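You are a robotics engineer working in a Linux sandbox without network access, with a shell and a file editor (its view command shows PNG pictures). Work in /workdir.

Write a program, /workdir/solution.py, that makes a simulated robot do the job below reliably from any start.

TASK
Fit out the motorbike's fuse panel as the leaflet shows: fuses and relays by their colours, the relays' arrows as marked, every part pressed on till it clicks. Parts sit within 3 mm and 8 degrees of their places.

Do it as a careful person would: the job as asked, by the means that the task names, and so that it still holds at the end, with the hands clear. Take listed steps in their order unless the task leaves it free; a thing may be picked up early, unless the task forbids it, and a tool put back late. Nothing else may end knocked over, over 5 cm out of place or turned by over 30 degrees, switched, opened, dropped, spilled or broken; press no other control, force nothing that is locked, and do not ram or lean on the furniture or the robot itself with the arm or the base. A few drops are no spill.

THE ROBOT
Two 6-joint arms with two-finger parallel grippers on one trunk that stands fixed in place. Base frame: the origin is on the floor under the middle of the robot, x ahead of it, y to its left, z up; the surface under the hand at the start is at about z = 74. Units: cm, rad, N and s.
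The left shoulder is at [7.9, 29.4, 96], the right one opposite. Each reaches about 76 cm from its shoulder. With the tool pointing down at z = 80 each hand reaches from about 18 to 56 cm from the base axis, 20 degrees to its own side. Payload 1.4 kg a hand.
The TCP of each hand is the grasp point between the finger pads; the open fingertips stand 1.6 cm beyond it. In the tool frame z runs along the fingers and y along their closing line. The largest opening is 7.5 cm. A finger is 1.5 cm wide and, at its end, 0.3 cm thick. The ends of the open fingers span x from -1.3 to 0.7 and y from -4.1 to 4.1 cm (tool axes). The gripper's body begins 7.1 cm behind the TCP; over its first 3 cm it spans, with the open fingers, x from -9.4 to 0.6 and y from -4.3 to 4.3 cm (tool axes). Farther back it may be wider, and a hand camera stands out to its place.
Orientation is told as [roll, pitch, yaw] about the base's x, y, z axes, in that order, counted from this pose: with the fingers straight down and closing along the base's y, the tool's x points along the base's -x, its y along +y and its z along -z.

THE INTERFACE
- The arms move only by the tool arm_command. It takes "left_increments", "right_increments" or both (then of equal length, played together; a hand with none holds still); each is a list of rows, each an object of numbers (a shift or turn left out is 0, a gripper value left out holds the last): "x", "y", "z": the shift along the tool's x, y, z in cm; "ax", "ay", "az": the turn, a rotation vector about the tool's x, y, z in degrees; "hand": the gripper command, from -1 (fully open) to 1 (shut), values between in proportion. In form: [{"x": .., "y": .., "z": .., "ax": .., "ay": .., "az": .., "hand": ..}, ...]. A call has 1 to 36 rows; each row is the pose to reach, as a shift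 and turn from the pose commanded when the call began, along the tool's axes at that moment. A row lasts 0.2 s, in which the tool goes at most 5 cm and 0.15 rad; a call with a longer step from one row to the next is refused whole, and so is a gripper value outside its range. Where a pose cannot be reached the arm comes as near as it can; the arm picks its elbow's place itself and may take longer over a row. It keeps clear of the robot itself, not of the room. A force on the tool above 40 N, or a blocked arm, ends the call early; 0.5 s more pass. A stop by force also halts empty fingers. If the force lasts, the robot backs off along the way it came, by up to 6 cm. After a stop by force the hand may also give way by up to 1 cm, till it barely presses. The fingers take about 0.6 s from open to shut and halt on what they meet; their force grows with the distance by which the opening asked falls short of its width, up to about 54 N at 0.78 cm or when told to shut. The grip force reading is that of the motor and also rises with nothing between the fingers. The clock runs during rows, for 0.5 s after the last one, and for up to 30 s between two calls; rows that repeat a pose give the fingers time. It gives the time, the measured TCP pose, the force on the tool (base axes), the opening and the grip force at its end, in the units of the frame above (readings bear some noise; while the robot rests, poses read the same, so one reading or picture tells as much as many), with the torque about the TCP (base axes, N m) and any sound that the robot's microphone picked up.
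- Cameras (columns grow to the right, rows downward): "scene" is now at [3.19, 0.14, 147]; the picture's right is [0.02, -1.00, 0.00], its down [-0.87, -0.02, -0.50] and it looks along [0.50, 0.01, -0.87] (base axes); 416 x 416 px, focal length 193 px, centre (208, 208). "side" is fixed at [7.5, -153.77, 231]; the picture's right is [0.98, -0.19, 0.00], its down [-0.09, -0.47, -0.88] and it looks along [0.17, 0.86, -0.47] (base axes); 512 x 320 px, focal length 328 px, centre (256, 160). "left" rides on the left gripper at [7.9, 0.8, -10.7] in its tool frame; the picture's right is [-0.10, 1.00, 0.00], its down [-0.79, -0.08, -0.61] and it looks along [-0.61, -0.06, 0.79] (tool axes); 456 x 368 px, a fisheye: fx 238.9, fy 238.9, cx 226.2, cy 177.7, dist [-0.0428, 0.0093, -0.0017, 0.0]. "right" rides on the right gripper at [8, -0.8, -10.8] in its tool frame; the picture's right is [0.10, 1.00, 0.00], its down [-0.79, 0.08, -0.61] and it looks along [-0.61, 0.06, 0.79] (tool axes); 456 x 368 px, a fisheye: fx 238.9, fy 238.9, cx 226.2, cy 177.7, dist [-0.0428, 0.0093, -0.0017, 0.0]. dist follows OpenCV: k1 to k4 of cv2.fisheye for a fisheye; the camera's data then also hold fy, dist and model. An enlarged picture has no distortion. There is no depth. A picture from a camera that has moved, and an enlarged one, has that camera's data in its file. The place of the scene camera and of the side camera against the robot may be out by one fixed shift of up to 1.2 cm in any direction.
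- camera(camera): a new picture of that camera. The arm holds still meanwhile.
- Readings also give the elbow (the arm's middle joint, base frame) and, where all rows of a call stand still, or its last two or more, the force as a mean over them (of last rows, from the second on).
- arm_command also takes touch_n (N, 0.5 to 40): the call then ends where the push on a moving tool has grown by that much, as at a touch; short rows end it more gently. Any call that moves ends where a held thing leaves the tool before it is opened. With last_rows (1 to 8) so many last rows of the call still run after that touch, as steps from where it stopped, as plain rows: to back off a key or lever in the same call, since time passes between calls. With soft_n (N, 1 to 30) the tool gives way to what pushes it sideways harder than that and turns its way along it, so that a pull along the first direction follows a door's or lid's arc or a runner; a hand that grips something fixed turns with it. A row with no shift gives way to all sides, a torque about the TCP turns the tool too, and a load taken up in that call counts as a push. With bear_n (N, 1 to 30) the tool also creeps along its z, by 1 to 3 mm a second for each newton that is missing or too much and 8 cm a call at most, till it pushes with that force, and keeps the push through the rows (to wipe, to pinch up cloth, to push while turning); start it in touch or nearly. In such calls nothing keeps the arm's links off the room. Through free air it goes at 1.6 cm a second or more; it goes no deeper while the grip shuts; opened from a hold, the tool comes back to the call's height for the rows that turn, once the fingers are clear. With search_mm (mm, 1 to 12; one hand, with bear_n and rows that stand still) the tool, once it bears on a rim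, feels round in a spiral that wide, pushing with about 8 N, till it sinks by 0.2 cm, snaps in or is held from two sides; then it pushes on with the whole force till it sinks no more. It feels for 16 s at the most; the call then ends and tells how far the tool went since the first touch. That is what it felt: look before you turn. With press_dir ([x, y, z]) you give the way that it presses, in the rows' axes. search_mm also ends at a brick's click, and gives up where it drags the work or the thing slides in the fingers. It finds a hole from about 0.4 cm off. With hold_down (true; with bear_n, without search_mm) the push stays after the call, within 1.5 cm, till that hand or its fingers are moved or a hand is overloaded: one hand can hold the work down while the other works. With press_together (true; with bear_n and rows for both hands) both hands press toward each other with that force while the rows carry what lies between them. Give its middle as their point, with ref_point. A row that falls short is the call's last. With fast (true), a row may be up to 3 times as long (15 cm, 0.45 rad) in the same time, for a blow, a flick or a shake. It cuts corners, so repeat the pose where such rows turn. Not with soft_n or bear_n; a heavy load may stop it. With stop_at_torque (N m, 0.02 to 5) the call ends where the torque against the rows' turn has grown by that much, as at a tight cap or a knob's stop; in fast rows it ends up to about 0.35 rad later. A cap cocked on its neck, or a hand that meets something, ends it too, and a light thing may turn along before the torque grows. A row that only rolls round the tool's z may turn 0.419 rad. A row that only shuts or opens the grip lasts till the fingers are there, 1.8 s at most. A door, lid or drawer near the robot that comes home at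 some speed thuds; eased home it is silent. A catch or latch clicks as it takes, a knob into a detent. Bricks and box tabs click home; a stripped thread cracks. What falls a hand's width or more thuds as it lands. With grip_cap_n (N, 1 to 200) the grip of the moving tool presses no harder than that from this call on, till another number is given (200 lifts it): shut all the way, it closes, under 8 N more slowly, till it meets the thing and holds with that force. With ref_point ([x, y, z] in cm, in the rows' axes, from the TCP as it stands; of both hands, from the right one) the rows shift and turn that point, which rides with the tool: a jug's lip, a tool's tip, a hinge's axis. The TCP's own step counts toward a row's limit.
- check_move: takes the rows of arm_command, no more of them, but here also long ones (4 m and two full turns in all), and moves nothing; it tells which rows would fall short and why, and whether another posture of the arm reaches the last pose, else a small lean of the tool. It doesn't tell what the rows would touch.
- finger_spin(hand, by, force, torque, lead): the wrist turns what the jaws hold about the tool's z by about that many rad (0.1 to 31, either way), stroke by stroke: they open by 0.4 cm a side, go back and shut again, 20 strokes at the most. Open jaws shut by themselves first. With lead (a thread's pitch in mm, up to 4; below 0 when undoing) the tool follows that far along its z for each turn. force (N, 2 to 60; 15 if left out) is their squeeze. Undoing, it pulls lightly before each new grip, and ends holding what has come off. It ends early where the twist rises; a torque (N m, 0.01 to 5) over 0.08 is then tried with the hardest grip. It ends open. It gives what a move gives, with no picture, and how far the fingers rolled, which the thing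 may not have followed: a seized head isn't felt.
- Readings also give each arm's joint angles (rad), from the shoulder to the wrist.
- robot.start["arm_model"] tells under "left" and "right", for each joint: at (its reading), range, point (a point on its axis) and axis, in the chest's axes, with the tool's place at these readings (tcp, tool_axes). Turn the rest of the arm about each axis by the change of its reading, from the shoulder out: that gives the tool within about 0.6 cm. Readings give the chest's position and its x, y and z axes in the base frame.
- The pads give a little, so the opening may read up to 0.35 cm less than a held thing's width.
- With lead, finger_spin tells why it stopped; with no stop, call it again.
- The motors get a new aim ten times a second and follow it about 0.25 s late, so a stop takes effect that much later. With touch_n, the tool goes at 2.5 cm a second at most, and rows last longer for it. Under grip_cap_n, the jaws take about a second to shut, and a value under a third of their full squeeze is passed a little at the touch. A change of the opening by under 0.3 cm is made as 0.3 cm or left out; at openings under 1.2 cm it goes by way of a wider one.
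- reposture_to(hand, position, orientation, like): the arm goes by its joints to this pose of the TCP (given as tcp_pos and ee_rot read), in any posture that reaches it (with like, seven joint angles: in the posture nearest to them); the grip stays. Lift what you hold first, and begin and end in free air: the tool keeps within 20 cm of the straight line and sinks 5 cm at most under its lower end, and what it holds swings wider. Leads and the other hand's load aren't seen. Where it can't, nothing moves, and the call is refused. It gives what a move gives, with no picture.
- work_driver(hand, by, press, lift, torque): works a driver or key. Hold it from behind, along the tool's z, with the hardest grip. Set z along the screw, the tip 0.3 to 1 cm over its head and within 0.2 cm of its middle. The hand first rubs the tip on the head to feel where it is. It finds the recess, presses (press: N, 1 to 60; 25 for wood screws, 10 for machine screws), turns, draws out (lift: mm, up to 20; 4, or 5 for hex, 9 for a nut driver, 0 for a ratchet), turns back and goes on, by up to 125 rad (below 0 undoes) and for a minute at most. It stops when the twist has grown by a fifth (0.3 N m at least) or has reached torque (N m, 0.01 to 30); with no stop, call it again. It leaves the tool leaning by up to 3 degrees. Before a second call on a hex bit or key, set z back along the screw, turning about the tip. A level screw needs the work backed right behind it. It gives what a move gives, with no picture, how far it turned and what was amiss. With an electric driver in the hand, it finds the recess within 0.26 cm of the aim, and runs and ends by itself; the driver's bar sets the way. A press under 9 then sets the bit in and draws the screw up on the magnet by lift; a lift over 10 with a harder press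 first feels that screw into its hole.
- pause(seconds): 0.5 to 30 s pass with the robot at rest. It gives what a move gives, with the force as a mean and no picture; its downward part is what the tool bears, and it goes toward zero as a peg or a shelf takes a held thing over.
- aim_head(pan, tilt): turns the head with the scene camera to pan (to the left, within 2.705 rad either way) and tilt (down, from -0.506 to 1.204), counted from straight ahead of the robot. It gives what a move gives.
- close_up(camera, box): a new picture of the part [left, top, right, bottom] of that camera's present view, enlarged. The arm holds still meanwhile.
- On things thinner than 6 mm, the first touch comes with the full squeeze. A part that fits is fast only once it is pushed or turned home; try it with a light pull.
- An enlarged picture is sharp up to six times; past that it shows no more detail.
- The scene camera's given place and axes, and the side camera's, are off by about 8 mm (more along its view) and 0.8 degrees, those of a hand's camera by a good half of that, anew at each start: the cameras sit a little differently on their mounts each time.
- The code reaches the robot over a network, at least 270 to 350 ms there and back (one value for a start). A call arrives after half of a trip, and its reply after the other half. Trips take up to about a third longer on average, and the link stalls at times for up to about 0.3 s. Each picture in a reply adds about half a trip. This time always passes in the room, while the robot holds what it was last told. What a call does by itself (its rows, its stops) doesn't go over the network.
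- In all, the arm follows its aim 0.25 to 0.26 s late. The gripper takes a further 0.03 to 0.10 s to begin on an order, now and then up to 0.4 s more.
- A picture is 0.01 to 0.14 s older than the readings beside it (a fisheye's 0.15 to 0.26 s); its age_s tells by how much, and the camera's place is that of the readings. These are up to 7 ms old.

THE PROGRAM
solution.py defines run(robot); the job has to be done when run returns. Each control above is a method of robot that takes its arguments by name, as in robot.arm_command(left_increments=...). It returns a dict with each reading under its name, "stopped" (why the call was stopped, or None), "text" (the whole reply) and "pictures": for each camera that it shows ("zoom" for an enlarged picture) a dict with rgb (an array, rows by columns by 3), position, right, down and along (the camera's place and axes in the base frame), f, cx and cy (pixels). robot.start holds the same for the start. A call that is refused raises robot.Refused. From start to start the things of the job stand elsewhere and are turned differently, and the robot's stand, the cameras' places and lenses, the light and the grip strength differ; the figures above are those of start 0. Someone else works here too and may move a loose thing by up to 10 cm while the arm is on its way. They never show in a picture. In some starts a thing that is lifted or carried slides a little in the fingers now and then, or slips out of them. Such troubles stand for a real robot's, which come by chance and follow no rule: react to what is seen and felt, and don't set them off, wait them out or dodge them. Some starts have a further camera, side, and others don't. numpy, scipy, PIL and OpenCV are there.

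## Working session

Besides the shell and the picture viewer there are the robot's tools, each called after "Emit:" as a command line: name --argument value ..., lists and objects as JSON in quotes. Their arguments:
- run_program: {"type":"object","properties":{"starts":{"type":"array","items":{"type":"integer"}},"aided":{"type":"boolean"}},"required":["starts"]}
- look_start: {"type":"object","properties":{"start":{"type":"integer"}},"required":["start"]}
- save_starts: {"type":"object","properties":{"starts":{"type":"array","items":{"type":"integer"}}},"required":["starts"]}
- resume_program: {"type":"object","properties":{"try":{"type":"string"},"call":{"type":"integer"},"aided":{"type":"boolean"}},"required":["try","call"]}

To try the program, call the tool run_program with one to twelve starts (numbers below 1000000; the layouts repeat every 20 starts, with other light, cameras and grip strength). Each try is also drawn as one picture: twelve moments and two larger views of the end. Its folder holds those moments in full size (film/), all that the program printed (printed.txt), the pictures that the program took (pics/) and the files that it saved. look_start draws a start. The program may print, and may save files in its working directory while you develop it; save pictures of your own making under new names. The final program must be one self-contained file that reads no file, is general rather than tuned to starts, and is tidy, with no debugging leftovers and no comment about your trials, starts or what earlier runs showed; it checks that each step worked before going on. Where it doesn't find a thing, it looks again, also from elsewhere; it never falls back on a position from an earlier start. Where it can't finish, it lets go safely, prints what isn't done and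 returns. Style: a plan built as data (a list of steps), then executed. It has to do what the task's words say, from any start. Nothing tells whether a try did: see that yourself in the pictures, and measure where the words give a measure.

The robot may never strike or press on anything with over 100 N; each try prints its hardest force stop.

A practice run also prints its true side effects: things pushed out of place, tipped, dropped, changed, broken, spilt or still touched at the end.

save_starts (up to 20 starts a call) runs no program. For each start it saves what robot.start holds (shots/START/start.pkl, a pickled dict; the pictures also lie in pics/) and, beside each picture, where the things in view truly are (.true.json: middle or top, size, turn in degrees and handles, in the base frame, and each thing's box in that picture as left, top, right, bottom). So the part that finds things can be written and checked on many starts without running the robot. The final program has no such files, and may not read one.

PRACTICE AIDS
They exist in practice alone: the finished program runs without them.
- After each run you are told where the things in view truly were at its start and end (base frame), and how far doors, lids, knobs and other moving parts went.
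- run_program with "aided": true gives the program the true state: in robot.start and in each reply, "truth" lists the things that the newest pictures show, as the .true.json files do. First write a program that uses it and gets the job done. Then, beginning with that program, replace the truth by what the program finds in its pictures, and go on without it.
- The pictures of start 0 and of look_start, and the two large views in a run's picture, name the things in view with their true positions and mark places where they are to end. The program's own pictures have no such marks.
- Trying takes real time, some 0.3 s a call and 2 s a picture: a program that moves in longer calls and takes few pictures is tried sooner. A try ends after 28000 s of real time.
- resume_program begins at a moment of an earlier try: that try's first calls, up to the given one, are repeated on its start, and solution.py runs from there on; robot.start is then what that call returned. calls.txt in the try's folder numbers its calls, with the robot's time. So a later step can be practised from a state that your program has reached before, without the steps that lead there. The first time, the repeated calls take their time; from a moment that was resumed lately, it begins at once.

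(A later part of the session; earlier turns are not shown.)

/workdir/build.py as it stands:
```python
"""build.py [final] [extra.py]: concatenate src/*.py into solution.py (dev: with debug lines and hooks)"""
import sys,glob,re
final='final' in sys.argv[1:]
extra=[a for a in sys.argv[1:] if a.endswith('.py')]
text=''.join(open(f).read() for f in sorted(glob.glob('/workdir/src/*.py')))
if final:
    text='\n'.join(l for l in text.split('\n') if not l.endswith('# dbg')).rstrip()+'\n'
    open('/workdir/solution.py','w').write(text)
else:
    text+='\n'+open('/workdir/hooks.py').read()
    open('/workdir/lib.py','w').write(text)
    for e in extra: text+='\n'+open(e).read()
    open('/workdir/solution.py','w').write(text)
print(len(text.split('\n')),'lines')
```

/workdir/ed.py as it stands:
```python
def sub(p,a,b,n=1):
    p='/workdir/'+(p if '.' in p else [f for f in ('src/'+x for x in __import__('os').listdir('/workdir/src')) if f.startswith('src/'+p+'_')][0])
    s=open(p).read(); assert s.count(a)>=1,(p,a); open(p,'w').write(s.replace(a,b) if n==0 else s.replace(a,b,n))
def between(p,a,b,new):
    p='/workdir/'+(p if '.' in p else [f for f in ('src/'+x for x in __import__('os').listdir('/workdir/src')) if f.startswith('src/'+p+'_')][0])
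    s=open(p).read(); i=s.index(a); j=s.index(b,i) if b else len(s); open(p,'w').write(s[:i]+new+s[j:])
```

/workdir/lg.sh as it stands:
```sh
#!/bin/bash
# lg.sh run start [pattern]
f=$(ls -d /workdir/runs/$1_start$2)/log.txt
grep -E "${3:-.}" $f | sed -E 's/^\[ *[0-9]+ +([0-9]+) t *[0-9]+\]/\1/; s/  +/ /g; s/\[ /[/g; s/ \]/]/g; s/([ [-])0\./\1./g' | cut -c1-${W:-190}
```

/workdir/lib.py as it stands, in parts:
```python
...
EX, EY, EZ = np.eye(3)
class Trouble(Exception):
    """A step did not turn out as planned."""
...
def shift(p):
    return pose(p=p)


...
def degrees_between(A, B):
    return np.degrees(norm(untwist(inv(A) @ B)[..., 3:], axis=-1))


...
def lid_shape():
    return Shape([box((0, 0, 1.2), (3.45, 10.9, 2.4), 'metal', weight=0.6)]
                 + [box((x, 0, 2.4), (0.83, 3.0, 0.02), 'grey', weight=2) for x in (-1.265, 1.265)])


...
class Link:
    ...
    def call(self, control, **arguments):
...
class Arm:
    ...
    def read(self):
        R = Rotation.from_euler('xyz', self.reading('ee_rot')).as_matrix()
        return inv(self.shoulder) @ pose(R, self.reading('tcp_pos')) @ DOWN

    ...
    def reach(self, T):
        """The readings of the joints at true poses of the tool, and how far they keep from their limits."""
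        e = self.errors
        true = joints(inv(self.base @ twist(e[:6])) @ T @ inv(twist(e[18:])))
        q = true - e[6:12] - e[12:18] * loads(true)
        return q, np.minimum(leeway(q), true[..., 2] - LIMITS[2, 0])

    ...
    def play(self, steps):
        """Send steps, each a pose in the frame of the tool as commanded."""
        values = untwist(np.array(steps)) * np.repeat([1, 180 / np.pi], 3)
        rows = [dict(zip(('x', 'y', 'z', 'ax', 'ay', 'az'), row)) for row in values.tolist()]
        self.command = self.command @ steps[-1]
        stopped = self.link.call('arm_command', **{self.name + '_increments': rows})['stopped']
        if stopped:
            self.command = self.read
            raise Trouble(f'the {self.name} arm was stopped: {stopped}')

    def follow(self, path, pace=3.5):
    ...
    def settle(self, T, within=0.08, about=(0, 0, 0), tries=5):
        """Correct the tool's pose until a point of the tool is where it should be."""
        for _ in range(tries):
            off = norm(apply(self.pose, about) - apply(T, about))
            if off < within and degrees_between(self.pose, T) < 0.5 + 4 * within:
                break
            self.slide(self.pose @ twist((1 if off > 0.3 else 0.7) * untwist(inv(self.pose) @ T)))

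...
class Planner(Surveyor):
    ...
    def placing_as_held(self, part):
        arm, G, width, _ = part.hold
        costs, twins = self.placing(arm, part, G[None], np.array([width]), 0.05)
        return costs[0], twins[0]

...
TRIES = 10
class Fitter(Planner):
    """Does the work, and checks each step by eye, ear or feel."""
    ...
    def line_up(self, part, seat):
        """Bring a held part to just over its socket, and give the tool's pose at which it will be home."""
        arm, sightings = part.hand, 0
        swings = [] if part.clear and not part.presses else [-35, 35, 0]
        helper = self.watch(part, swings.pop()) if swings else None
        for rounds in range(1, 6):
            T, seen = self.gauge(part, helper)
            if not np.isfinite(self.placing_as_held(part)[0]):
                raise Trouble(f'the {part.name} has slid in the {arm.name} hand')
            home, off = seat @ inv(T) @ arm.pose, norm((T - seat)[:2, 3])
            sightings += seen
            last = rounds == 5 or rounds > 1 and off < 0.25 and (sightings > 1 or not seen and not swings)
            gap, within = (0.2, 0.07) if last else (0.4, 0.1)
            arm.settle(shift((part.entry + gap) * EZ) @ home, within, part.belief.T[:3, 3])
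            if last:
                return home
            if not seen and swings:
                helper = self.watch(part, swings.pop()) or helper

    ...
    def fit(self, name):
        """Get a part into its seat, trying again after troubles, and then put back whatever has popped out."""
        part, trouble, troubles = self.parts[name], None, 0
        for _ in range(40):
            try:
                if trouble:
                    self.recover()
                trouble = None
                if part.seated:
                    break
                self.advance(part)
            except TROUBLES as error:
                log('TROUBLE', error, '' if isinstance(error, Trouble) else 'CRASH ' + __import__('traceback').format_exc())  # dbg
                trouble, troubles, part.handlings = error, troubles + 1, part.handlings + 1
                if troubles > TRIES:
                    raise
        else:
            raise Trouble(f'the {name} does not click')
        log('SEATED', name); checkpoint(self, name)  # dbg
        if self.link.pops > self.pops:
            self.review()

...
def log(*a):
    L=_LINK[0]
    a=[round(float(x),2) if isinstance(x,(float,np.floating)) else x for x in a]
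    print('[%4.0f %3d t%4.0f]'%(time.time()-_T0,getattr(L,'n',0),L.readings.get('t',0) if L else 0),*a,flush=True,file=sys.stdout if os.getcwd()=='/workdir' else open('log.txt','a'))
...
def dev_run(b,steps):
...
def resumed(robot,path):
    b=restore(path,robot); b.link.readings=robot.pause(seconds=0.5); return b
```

```bash
cd /workdir && for r in 045_start65 046_start65 047_start82 051_start102 051_start107; do echo == $r; grep -B3 -A3 "out of reach" runs/$r/log.txt | cut -c1-260; done; W=200 ./lg.sh 051 116 | awk '$1>=937 && $1<=1036' | cut -c1-220
```

```text
== 045_start65
[ 851 267 t 533]   slid? 0.09 0.12 1386 1785
[ 851 267 t 533] track white relay 0.09 1386 [-0.12  0.25 -0.03  0.34  0.7   2.06]
[ 851 267 t 533] TROUBLE the white relay is not made out in the left hand 
[ 854 268 t 535] TEXT arm_command left hand out of reach, approached as far as the arm can: row 2 (row 2: the arm can't take that pose from this posture; short by 0.7 cm and 0.0 rad)
[ 856 269 t 535]   slid? 0.09 0.28 1320 1237
[ 856 269 t 535] track white relay 0.28 1237 [ -2.49  -4.92  -0.26  -0.63   2.25 -63.24]
[ 858 269 t 535] chain white relay inf [] []
== 046_start65
[ 374 237 t 534] ===== fit the white relay
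[ 377 237 t 534] chain white relay 4.64 [('left', [0.3, 1.0, 0.0], [0.0, 0.0, 1.0], [-0.9, -0.0, 1.0]), ('right', [-1.0, 0.0, -0.1], [0.0, 1.0, 0.0], [-0.8, 0.0, 1.5]), ('left', [0.0, -0.1, -1.0], [-1.0, 0.0, 0.0], [-0.0, -0.6, 2.2])] [1.2, 1.2]
[ 384 238 t 540] TEXT arm_command left hand out of reach, approached as far as the arm can: row 4 (row 4: the arm can't take that pose from this posture; short by 1.3 cm and 0.017 rad)
[ 386 239 t 540]   slid? 0.13 0.13 1468 1468
[ 386 239 t 540] track white relay 0.13 1468 [ 0.29 -0.16 -0.02  0.38 -0.96 -5.8 ]
[ 386 239 t 540] TROUBLE the white relay is not made out in the left hand 
== 047_start82
[1247 381 t 755] socket right 0.74 2522 [ 0.03 -0.04 -0.09] [-0.19 -0.04 -0.14]
[1248 381 t 755] track flasher can 0.65 541 [-0.    0.   -0.06  0.42 -0.16 -0.04]
[1248 381 t 755] gauge [-0.07 -0.03  1.74] True
[1257 387 t 765] TEXT arm_command right hand out of reach, approached as far as the arm can: row 3 (row 3: the arm would meet the other arm; short by 1.6 cm and 0.0 rad)
[1257 387 t 765] checkpoint hover flasher can
[1257 387 t 765]   press [ 0.06 -0.11 -0.19] [ 0.01 -0.05  1.58] 1.58 [-3.6   1.79  0.09] 2.83
[1259 388 t 766]   press [ 0.18  0.29 -0.17] [-0.12  0.05  1.33] 1.33 [-2.8   1.29 -0.11] 2.83
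== 051_start102
[1023 402 t 780] chain ignition unit 2.29 [('right', [1.0, 0.0, 0.2], [0.0, 1.0, 0.0], [0.8, 0.0, 0.1]), ('left', [0.0, 0.1, -1.0], [-1.0, 0.0, 0.0], [-0.0, -0.8, 1.0])] [1.2]
[1032 407 t 799] look ignition unit 0.78 1997 0.95 [-21.73   5.55   1.2 ] [-0.06  0.1  -0.07  0.09 -0.3  -0.16]
[1035 410 t 803] look ignition unit 0.76 2157 0.95 [-21.81   5.66   1.33] [-0.13 -0.08  0.1  -0.13 -0.13 -0.12]
[1038 417 t 812] TEXT arm_command right hand out of reach, approached as far as the arm can: row 1 (row 1: the arm would meet the robot's body; short by 0.3 cm and 0.017 rad)
[1039 418 t 814] settled [-0.   -0.11 -0.28  0.45 -0.04 -0.42] [0.2 0.6 1.2]
[1040 419 t 815] shut right 5.52 5.6 [0.9 3.7 2.1]
[1043 421 t 818] track ignition unit 0.79 1738 [-0.02  0.    0.12 -0.19  0.13  0.41]
== 051_start107
[1462 672 t1291] identify red fuse 0.74 [ 0.84  0.54 -0.05]
[1465 673 t1291] identify blue fuse 0.83 [-0.97 -0.25  0.05]
[1465 673 t1291] stand fuse stand 0.79 [ 0.2  -0.05  0.    0.01 -0.04 -0.38]
[1469 674 t1298] TEXT arm_command left hand out of reach, approached as far as the arm can: row 17 (row 17: the arm would meet the robot's body; short by 0.1 cm and 0.052 rad)
[1471 676 t1300] identify red fuse 0.76 [0.84 0.54 0.01]
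[1472 676 t1300] confirm red fuse [0.72 0.44 0.73 0.44] [-20.06  20.02   0.18] [0.84 0.54 0.  ]
[1476 676 t1300] chain red fuse 12.67 [('left', [0.0, 1.0, 0.0], [0.0, 0.0, 1.0], [-0.3, 0.3, 0.3]), ('right', [0.0, -1.0, 0.2], [-1.0, 0.0, 0.0], [-0.0, -0.1, 0.6]), ('left', [-0.2, 0.0, -1.0], [0.0, -1.0, 0.0], [0.2, -0.0, 0.8])] [3.2, 2.5]
937 socket left .68 2538 [-.03 .13 .13] [.26 -.19 .12]
937 check blue fuse .77 311 [-.01 . .05 -.57 -.76 -.41] True
937 SEATED blue fuse
937 checkpoint blue fuse
937 ===== fit the lid
940 leaflet 83.45 [15.3 . . . . -7.6] 4.0
943 identify lid .66 [-.04 -.04 1.]
944 stand fuse stand .81 [-.07 -.09 -. . -. .04]
947 identify lid .67 [-.01 .02 1.]
947 confirm lid [.63 .63] [-17.16 -3.99 1.35] [-. .01 1.]
947 chain lid 1.28 [('left', [.0, -.1, -1.0], [-1.0, .0, .0], [-.0, -.7, .5])] []
951 look lid .64 1734 1.0 [-17.22 -4.04 1.34] [.08 -.01 -. -.94 -.09 -.12]
953 look lid .65 1833 1.0 [-17.29 -4.07 1.29] [.06 -.02 -.05 -.28 .5 .12]
960 settled [.02 -.09 .06 -.01 .12 .1] [1.5 -1.2 -1.2]
961 shut left 3.42 3.45 [.9 -.6 -.3]
963 track lid .58 1428 [.06 -.01 .1 -.24 -.24 -.21]
966 track lid .55 1392 [-. -.12 .1 -4.32 -.14 -.04]
967 socket left .72 1086 [.02 .25 -.1] [.12 -.93 .03]
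967 track lid .62 983 [.01 -.08 .08 -1.22 -.29 .15]
967 gauge [.15 -.42 3.09] False
967 TROUBLE the lid has slid in the left hand 
969 track lid .59 1415 [.01 -.08 .01 -1.65 -.29 -.2]
969 chain lid 5.77 [('left', [.0, .1, -1.0], [-1.0, .0, .0], [-.1, -.5, .1]), ('right', [.0, .0, 1.0], [-1.0, .0, .0], [-.0, -2.7, 2.2]), ('left', [.0, .0, -1.0], [-1.0, .0, .0], [-.0, -.2, .7])] [1.2
972 slid? .41 .53 1420 1474
972 track lid .53 1474 [.01 -.35 -.43 7.04 .32 -.25]
975 tips .67 449 [. -.02 -.28 -.15 .39 1.49]
976 track lid .82 571 [-.05 .11 -.05 -.01 .29 1.13]
978 tips .64 491 [.02 .04 -.01 .59 .57 .57]
979 track lid .79 566 [-.01 .01 -.05 -.33 .16 .68]
982 tips .64 687 [-. .04 -.02 .04 .15 .14]
983 track lid .83 563 [-.05 -.03 -.04 -1.44 .23 .37]
990 settled [-.01 -.07 -.03 .09 -.09 .14] [-2. .3 1.7]
991 shut right 3.45 3.45 [-.2 -.2 .5]
994 track lid .89 391 [-.01 .03 -.03 .13 .12 .13]
995 chain lid inf [] []
995 chain lid inf [] []
995 TROUBLE there is no room to lay the lid down 
996 track lid .81 388 [-.01 .01 .03 .54 .06 .11]
996 chain lid 2.92 [('right', [.0, .0, 1.0], [-1.0, .0, .0], [.0, -2.8, 2.3]), ('left', [.0, .0, -1.0], [1.0, .0, .0], [.0, .2, 1.6])] [1.2]
998 track lid .76 423 [-.01 -.06 -.03 -.47 -.01 .03]
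1001 tips .73 213 [.16 -.13 .08 -.59 -.17 .05]
1002 track lid .66 1618 [-.06 .22 -.31 .5 .43 -.16]
1004 tips .67 71 [. -.01 -.12 .1 .02 .11]
1005 track lid .63 1721 [.02 -.01 .06 .21 .34 -.4]
1007 tips .65 236 [.04 . -.03 -.01 .54 -.27]
1008 track lid .62 1803 [-.02 .05 -.01 .58 .19 .3]
1016 settled [.04 .01 -.04 -.39 -.28 .01] [-1.1 -.3 1.2]
1017 shut left 3.42 3.45 [-.4 -.4 .1]
1020 track lid .53 1479 [-.05 -.01 .1 . .67 -.1]
1025 slid? .45 .51 1324 1364
1025 track lid .45 1324 [-.02 -.02 .11 2.73 .4 .45]
1026 socket left .72 1184 [-.03 .22 -.1] [.26 -1.03 -.03]
1026 slid? .46 .53 886 939
1026 track lid .53 939 [-.05 .42 -.02 8.62 -.23 -.18]
1026 gauge [-.02 -.49 2.7] False
1029 socket left .68 1458 [-.15 .14 -.23] [.47 -.82 -.27]
1029 slid? .48 .57 783 721
1029 track lid .57 721 [-.01 1.18 .8 15.1 -.02 .17]
1029 gauge [.15 -1.08 2.21] False
1030 TEXT arm_command left hand out of reach, approached as far as the arm can: row 4 (row 4: joint 4, 6 at its end (1 is at the shoulder); short by .2 cm and .07 rad)
1033 TEXT arm_command left hand out of reach, approached as far as the arm can: row 1 (row 1: joint 4, 6 at its end (1 is at the shoulder); short by .3 cm and .052 rad)
1035 socket left .66 1461 [-.32 .42 -.21] [.26 -1.18 -.4]
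1035 slid? .48 .63 539 516
1035 track lid .63 516 [.09 -. -.03 4.33 -.19 .32]
1035 gauge [.1 -.33 .99] False
1036 TEXT arm_command left hand out of reach, approached as far as the arm can: row 2 (row 2: joint 4, 6 at its end (1 is at the shoulder); short by .5 cm and .07 rad)
```

```bash
cd /workdir && cat > t_hover.py <<'E'
import re,glob,numpy as np
R=[]
for f in sorted(glob.glob('runs/04[3-9]*/log.txt')+glob.glob('runs/051*/log.txt')):
    L=open(f).read().split('\n')
    for i,l in enumerate(L):
        if 'checkpoint hover' in l:
            m=re.findall(r'\[([^\]]*)\]',L[i+1])
            if len(m)<3 or 'press' not in L[i+1]: continue
            a=np.array(m[1].split(),float); p=np.array(m[2].split(),float)
            R.append((np.linalg.norm(a),np.linalg.norm(p[:2]),f,l[20:]))
print(len(R))
for k in (0,1):
    print(np.percentile([r[k] for r in R],[50,90,99]))
    for r in sorted(R,key=lambda r:-r[k])[:6]: print(r)
E
python3 t_hover.py
```

```text
439
[0.23086793 0.40951161 0.61189908]
(np.float64(5.100519581376), np.float64(0.8935882720806042), 'runs/051_start116/log.txt', 'eckpoint hover lid')
(np.float64(0.7206247289678588), np.float64(0.33241540277189324), 'runs/044_start59/log.txt', 'ckpoint hover ignition unit')
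(np.float64(0.6827884006044626), np.float64(0.22472205054244232), 'runs/047_start90/log.txt', 'ckpoint hover flasher can')
(np.float64(0.63608175575157), np.float64(0.25238858928247926), 'runs/045_start66/log.txt', 'ckpoint hover flasher can')
(np.float64(0.6128621378417826), np.float64(0.29000000000000004), 'runs/045_start67/log.txt', 'ckpoint hover yellow fuse')
(np.float64(0.6103277807866851), np.float64(0.01414213562373095), 'runs/044_start55/log.txt', 'ckpoint hover blue fuse')
[0.0509902  0.13393625 0.24963907]
(np.float64(5.100519581376), np.float64(0.8935882720806042), 'runs/051_start116/log.txt', 'eckpoint hover lid')
(np.float64(0.7206247289678588), np.float64(0.33241540277189324), 'runs/044_start59/log.txt', 'ckpoint hover ignition unit')
(np.float64(0.6128621378417826), np.float64(0.29000000000000004), 'runs/045_start67/log.txt', 'ckpoint hover yellow fuse')
(np.float64(0.5786190456595773), np.float64(0.27586228448267447), 'runs/043_start50/log.txt', 'ckpoint hover flasher can')
(np.float64(0.63608175575157), np.float64(0.25238858928247926), 'runs/045_start66/log.txt', 'ckpoint hover flasher can')
(np.float64(0.2596150997149434), np.float64(0.24515301344262524), 'runs/044_start54/log.txt', 'ckpoint hover white relay')
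```

```bash
cd /workdir && cat > e1.py <<'E'
from ed import *
sub('e',"""        stopped = self.link.call('arm_command', **{self.name + '_increments': rows})['stopped']
        if stopped:
            self.command = self.read
            raise Trouble(f'the {self.name} arm was stopped: {stopped}')
""","""        reply = self.link.call('arm_command', **{self.name + '_increments': rows})
        if reply['stopped'] or 'out of reach' in reply['text']:
            self.command = self.read
        if reply['stopped']:
            raise Trouble(f'the {self.name} arm was stopped: {reply["stopped"]}')
""")
sub('j',"""            if not np.isfinite(self.placing_as_held(part)[0]):
                raise Trouble(f'the {part.name} has slid in the {arm.name} hand')
            home, off = seat @ inv(T) @ arm.pose, norm((T - seat)[:2, 3])
""","""            home, off = seat @ inv(T) @ arm.pose, norm((T - seat)[:2, 3])
            if not np.isfinite(self.placing_as_held(part)[0]) or arm.reach(home)[1] < 0:
                raise Trouble(f'the {part.name} has slid in the {arm.name} hand')
""")
sub('j',"""            arm.settle(shift((part.entry + gap) * EZ) @ home, within, part.belief.T[:3, 3])
""","""            hover = shift((part.entry + gap) * EZ) @ home
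            arm.settle(hover, within, part.belief.T[:3, 3])
            if degrees_between(arm.pose, hover) > 2.5 or norm((arm.pose - hover)[:3, 3]) > 0.7:
                raise Trouble(f'the {arm.name} hand does not get the {part.name} over its socket')
""")
sub('j',"""                if troubles > TRIES:
                    raise
""","""                if troubles > TRIES:
                    raise
                print(f'Another try at the {name}, because {error}.')
""")
E
python3 e1.py && cat > x_res.py <<'E'
def run(robot):
    b=resumed(robot,'/workdir/runs/051_start116/ck_937_blue_fuse.pkl'); b.parts['lid'].shape=lid_shape()
    dev_run(b,[('fit the lid',Fitter.fit,('lid',))])
E
python3 build.py x_res.py && python3 -c "import solution" && diff -r src src_050
```

```text
2274 lines
diff -r src/d_models.py src_050/d_models.py
64c64
<                  + [box((x, 0, 2.4), (0.83, 3.0, 0.02), 'grey', weight=2) for x in (-1.265, 1.265)])
---
>                  + [box((x, 0, 2.4), (0.9, 3.0, 0.02), 'grey', weight=2) for x in (-1.2, 1.2)])
diff -r src/e_arm.py src_050/e_arm.py
188,189c188,189
<         reply = self.link.call('arm_command', **{self.name + '_increments': rows})
<         if reply['stopped'] or 'out of reach' in reply['text']:
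---
>         stopped = self.link.call('arm_command', **{self.name + '_increments': rows})['stopped']
>         if stopped:
191,192c191
<         if reply['stopped']:
<             raise Trouble(f'the {self.name} arm was stopped: {reply["stopped"]}')
---
>             raise Trouble(f'the {self.name} arm was stopped: {stopped}')
diff -r src/j_skills.py src_050/j_skills.py
229,230c229
<             home, off = seat @ inv(T) @ arm.pose, norm((T - seat)[:2, 3])
<             if not np.isfinite(self.placing_as_held(part)[0]) or arm.reach(home)[1] < 0:
---
>             if not np.isfinite(self.placing_as_held(part)[0]):
231a231
>             home, off = seat @ inv(T) @ arm.pose, norm((T - seat)[:2, 3])
235,238c235
<             hover = shift((part.entry + gap) * EZ) @ home
<             arm.settle(hover, within, part.belief.T[:3, 3])
<             if degrees_between(arm.pose, hover) > 2.5 or norm((arm.pose - hover)[:3, 3]) > 0.7:
<                 raise Trouble(f'the {arm.name} hand does not get the {part.name} over its socket')
---
>             arm.settle(shift((part.entry + gap) * EZ) @ home, within, part.belief.T[:3, 3])
375d371
<                 print(f'Another try at the {name}, because {error}.')
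```

Emit:
resume_program --try "051_start116" --call 937

```text
start 116: the program ran to its end; ended at 1821 s after 55 calls; force stops 0; side effects: none; picture: runs/052_start116/film.png
truly, at the start (base frame, cm): yellow blade fuse middle [46.5, 19.1, 74.3], turned 75.0 degrees; red blade fuse middle [47.6, 32.1, 74.3], turned -97.0 degrees; blue blade fuse middle [47.1, 11.0, 74.3], turned 5.0 degrees; green blade fuse middle [36.5, 12.9, 74.3], turned 124.0 degrees; white relay middle [59.5, 28.7, 75.4], turned -12.0 degrees; blue relay middle [53.9, 29.9, 75.4], turned -141.0 degrees; flasher can middle [60.1, -18.2, 76.3], turned -164.0 degrees; red ignition unit middle [43.7, -16.5, 75.2], turned -165.0 degrees; clear fuse lid middle [39.1, 1.5, 75.2], turned -54.0 degrees; orange blade fuse middle [41.5, 17.0, 76.3], turned -90.0 degrees; fuse stand middle [41.5, 17.0, 75.0], turned -90.0 degrees; flasher stand middle [56.3, -13.4, 75.2], turned -88.0 degrees
truly, at the end (base frame, cm): yellow blade fuse middle [52.4, 6.1, 78.7], turned -90.0 degrees; red blade fuse middle [52.4, 10.9, 78.7], turned 90.0 degrees; blue blade fuse middle [52.4, 13.3, 78.7], turned -90.0 degrees; green blade fuse middle [52.4, 8.5, 78.7], turned -90.0 degrees; white relay middle [59.6, 12.5, 78.6], turned -90.0 degrees; blue relay middle [59.6, 5.9, 78.6], turned -91.0 degrees; flasher can middle [59.6, -0.9, 78.9], turned 88.0 degrees; red ignition unit middle [52.4, -0.9, 80.1], turned -90.0 degrees; clear fuse lid middle [52.4, 9.7, 78.8], turned 90.0 degrees
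```

```bash
cd /workdir && W=160 ./lg.sh 052 116 | cut -c1-170; python3 build.py final && awk 'length>120' solution.py | wc -l; grep -n "dbg\|log(\|show(\|checkpoint\|open(" solution.py | head; python3 -m pyflakes solution.py 2>/dev/null; wc -l solution.py; sed -n 1,40p solution.py; tail -32 solution.py
```

```text
937 ===== fit the lid
940 leaflet 83.86 [15.3 . . . . -7.6] 4.0
943 identify lid .93 [.01 .01 1.]
944 stand fuse stand .81 [-.11 -.11 -. . . .01]
947 identify lid .8 [.01 .02 1.]
947 confirm lid [.87 .87] [-17.1 -4. 1.38] [.02 .01 1.]
947 chain lid 1.39 [('left', [.0, .1, -1.0], [1.0, .0, .0], [.0, .7, .5])] []
950 look lid .88 1709 1.0 [-17.21 -4.02 1.29] [-.09 .05 -.09 .06 -.31 -.08]
956 look lid .9 1803 1.0 [-17.18 -4.04 1.33] [.02 -.03 .04 .26 -.17 -.01]
963 settled [-. .04 .05 -.14 .08 -.02] [-1.6 1.4 -.6]
964 shut left 3.42 3.45 [-1.5 2.5 -.5]
966 track lid .79 1263 [.01 .02 .01 . -.22 .06]
969 track lid .67 1215 [-.03 .02 .04 3.88 .9 -.01]
970 socket left .66 1206 [-.02 .13 -.1] [.15 -.84 -.11]
970 track lid .71 868 [-.02 -.02 .01 -.32 .51 -.14]
970 gauge [.34 -.17 2.9] False
974 socket left .63 1148 [-.06 .17 -.09] [.29 -.77 -.14]
974 track lid .7 896 [-.01 .03 .03 -.17 .24 -.17]
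974 gauge [.08 -.08 1.29] False
975 checkpoint hover lid
975 press [-.01 .08 -.09] [. -.03 .95] .95 [-4.98 1.74 -.53] 3.42
976 press [-.01 .14 -.21] [-.02 -.05 .78] .81 [1.58 -1.02 1.91] 3.42
977 press [-.01 .02 -.09] [.01 -.03 .62] .7 [3.77 -1.24 4.12] 3.42
978 press [-.24 .03 -.09] [.02 -.1 .54] .61 [-1.91 1.01 3.59] 3.42
979 press [-.64 -.13 -.15] [.03 -.1 .43] .56 [3.16 -.04 6.32] 3.42
980 press [-.64 .33 -.1] [.01 -.13 .36] .55 [-4.14 2.41 9.28] 3.42
981 press [-.82 -.07 -.09] [-.04 -.16 .24] .56 [.43 3.96 15.81] 3.42
982 press [-1.05 -.29 -.14] [-.04 -.11 .05] .41 [-.48 3.46 18.] 3.42
983 press [-1.04 -.06 -.15] [-.03 -.08 -.07] .33 [-3.69 3.78 19.79] 3.42
984 TEXT arm_command heard: snap
984 press [-.93 -.06 -.15] [-.16 -.01 -.24] .23 [-.51 3.85 23.91] 3.42
986 eased [.04 .03 -.25 .45 1.45 .1] [3.38 -.53 2.32] snap
990 socket left .72 1378 [-.03 .13 -.07] [.2 -1.05 -.13]
990 check lid .91 1086 [-.02 -.12 .26 -.54 .41 .22] True
990 SEATED lid
990 checkpoint lid
991 END
2155 lines
0
944:            widths[i], costs[i] = face[1], face[4] + 0.4 * off - np.log(firm + 1e-6) + 1.5 * shortfall(bite, 0.2, 0.55)
2154 solution.py
"""Fit out a motorbike's fuse panel with two arms.

Every part is found by fitting its shape to the edges in camera pictures. One hand picks it up as it lies, the
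hands pass it on until one holds it from above, and that hand presses it home. Lengths are in cm. The world frame
is the panel's: its middle on the table, x away from the robot, z up. A part's frame is at the middle of its
underside as fitted.
"""
import collections
import contextlib
import copy
import itertools

import cv2
import numpy as np
from numpy.linalg import inv, norm
from scipy.optimize import least_squares
from scipy.spatial.transform import Rotation

EX, EY, EZ = np.eye(3)


class Trouble(Exception):
    """A step did not turn out as planned."""


# Besides troubles as such, the errors that come from a picture or a search with nothing usable in it.
TROUBLES = Trouble, ValueError, IndexError, cv2.error


# ---------------------------------------------------------------- poses

def unit(v):
    v = np.asarray(v, float)
    return v / (norm(v, axis=-1, keepdims=True) + 1e-12)


def rot(v):
    v = np.array(v, float)
    return Rotation.from_rotvec(v.reshape(-1, 3)).as_matrix().reshape(v.shape[:-1] + (3, 3))

        self.recover()
        for arm in self.arms:
            if arm.held:
                self.lay_down(arm.held)
        self.park(*self.arms)


# ---------------------------------------------------------------- the job

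# The steps in the leaflet's order: what is done, and the skill that does it with its arguments.
PLAN = [('find the panel', Fitter.find_panel, ()),
        ('find the loose things', Fitter.survey, ()),
        ('calibrate the left arm', Fitter.ready, ('left',)),
        ('calibrate the right arm', Fitter.ready, ('right',))]
PLAN += [(f'fit the {name}', Fitter.fit, (name,))
         for name in ('blue relay', 'white relay', 'flasher can', 'ignition unit',
                      'yellow fuse', 'green fuse', 'red fuse', 'blue fuse', 'lid')]


def run(robot):
    fitter, steps = Fitter(robot), list(PLAN)
    try:
        while steps:
            _, skill, arguments = steps[0]
            skill(fitter, *arguments)
            steps.pop(0)
    except TROUBLES as trouble:
        print(f'Stopped because {trouble}. Not done: {", ".join(step[0] for step in steps)}.')
    try:
        fitter.let_go()
    except TROUBLES as trouble:
        print(f'The hands are not clear because {trouble}.')
```

```bash
cd /workdir && cp solution.py final_053.py && rm -rf src_053 && cp -r src src_053 && md5sum solution.py
```

```text
1ab40be5ff1275550e41509eec3a1b68  solution.py
```

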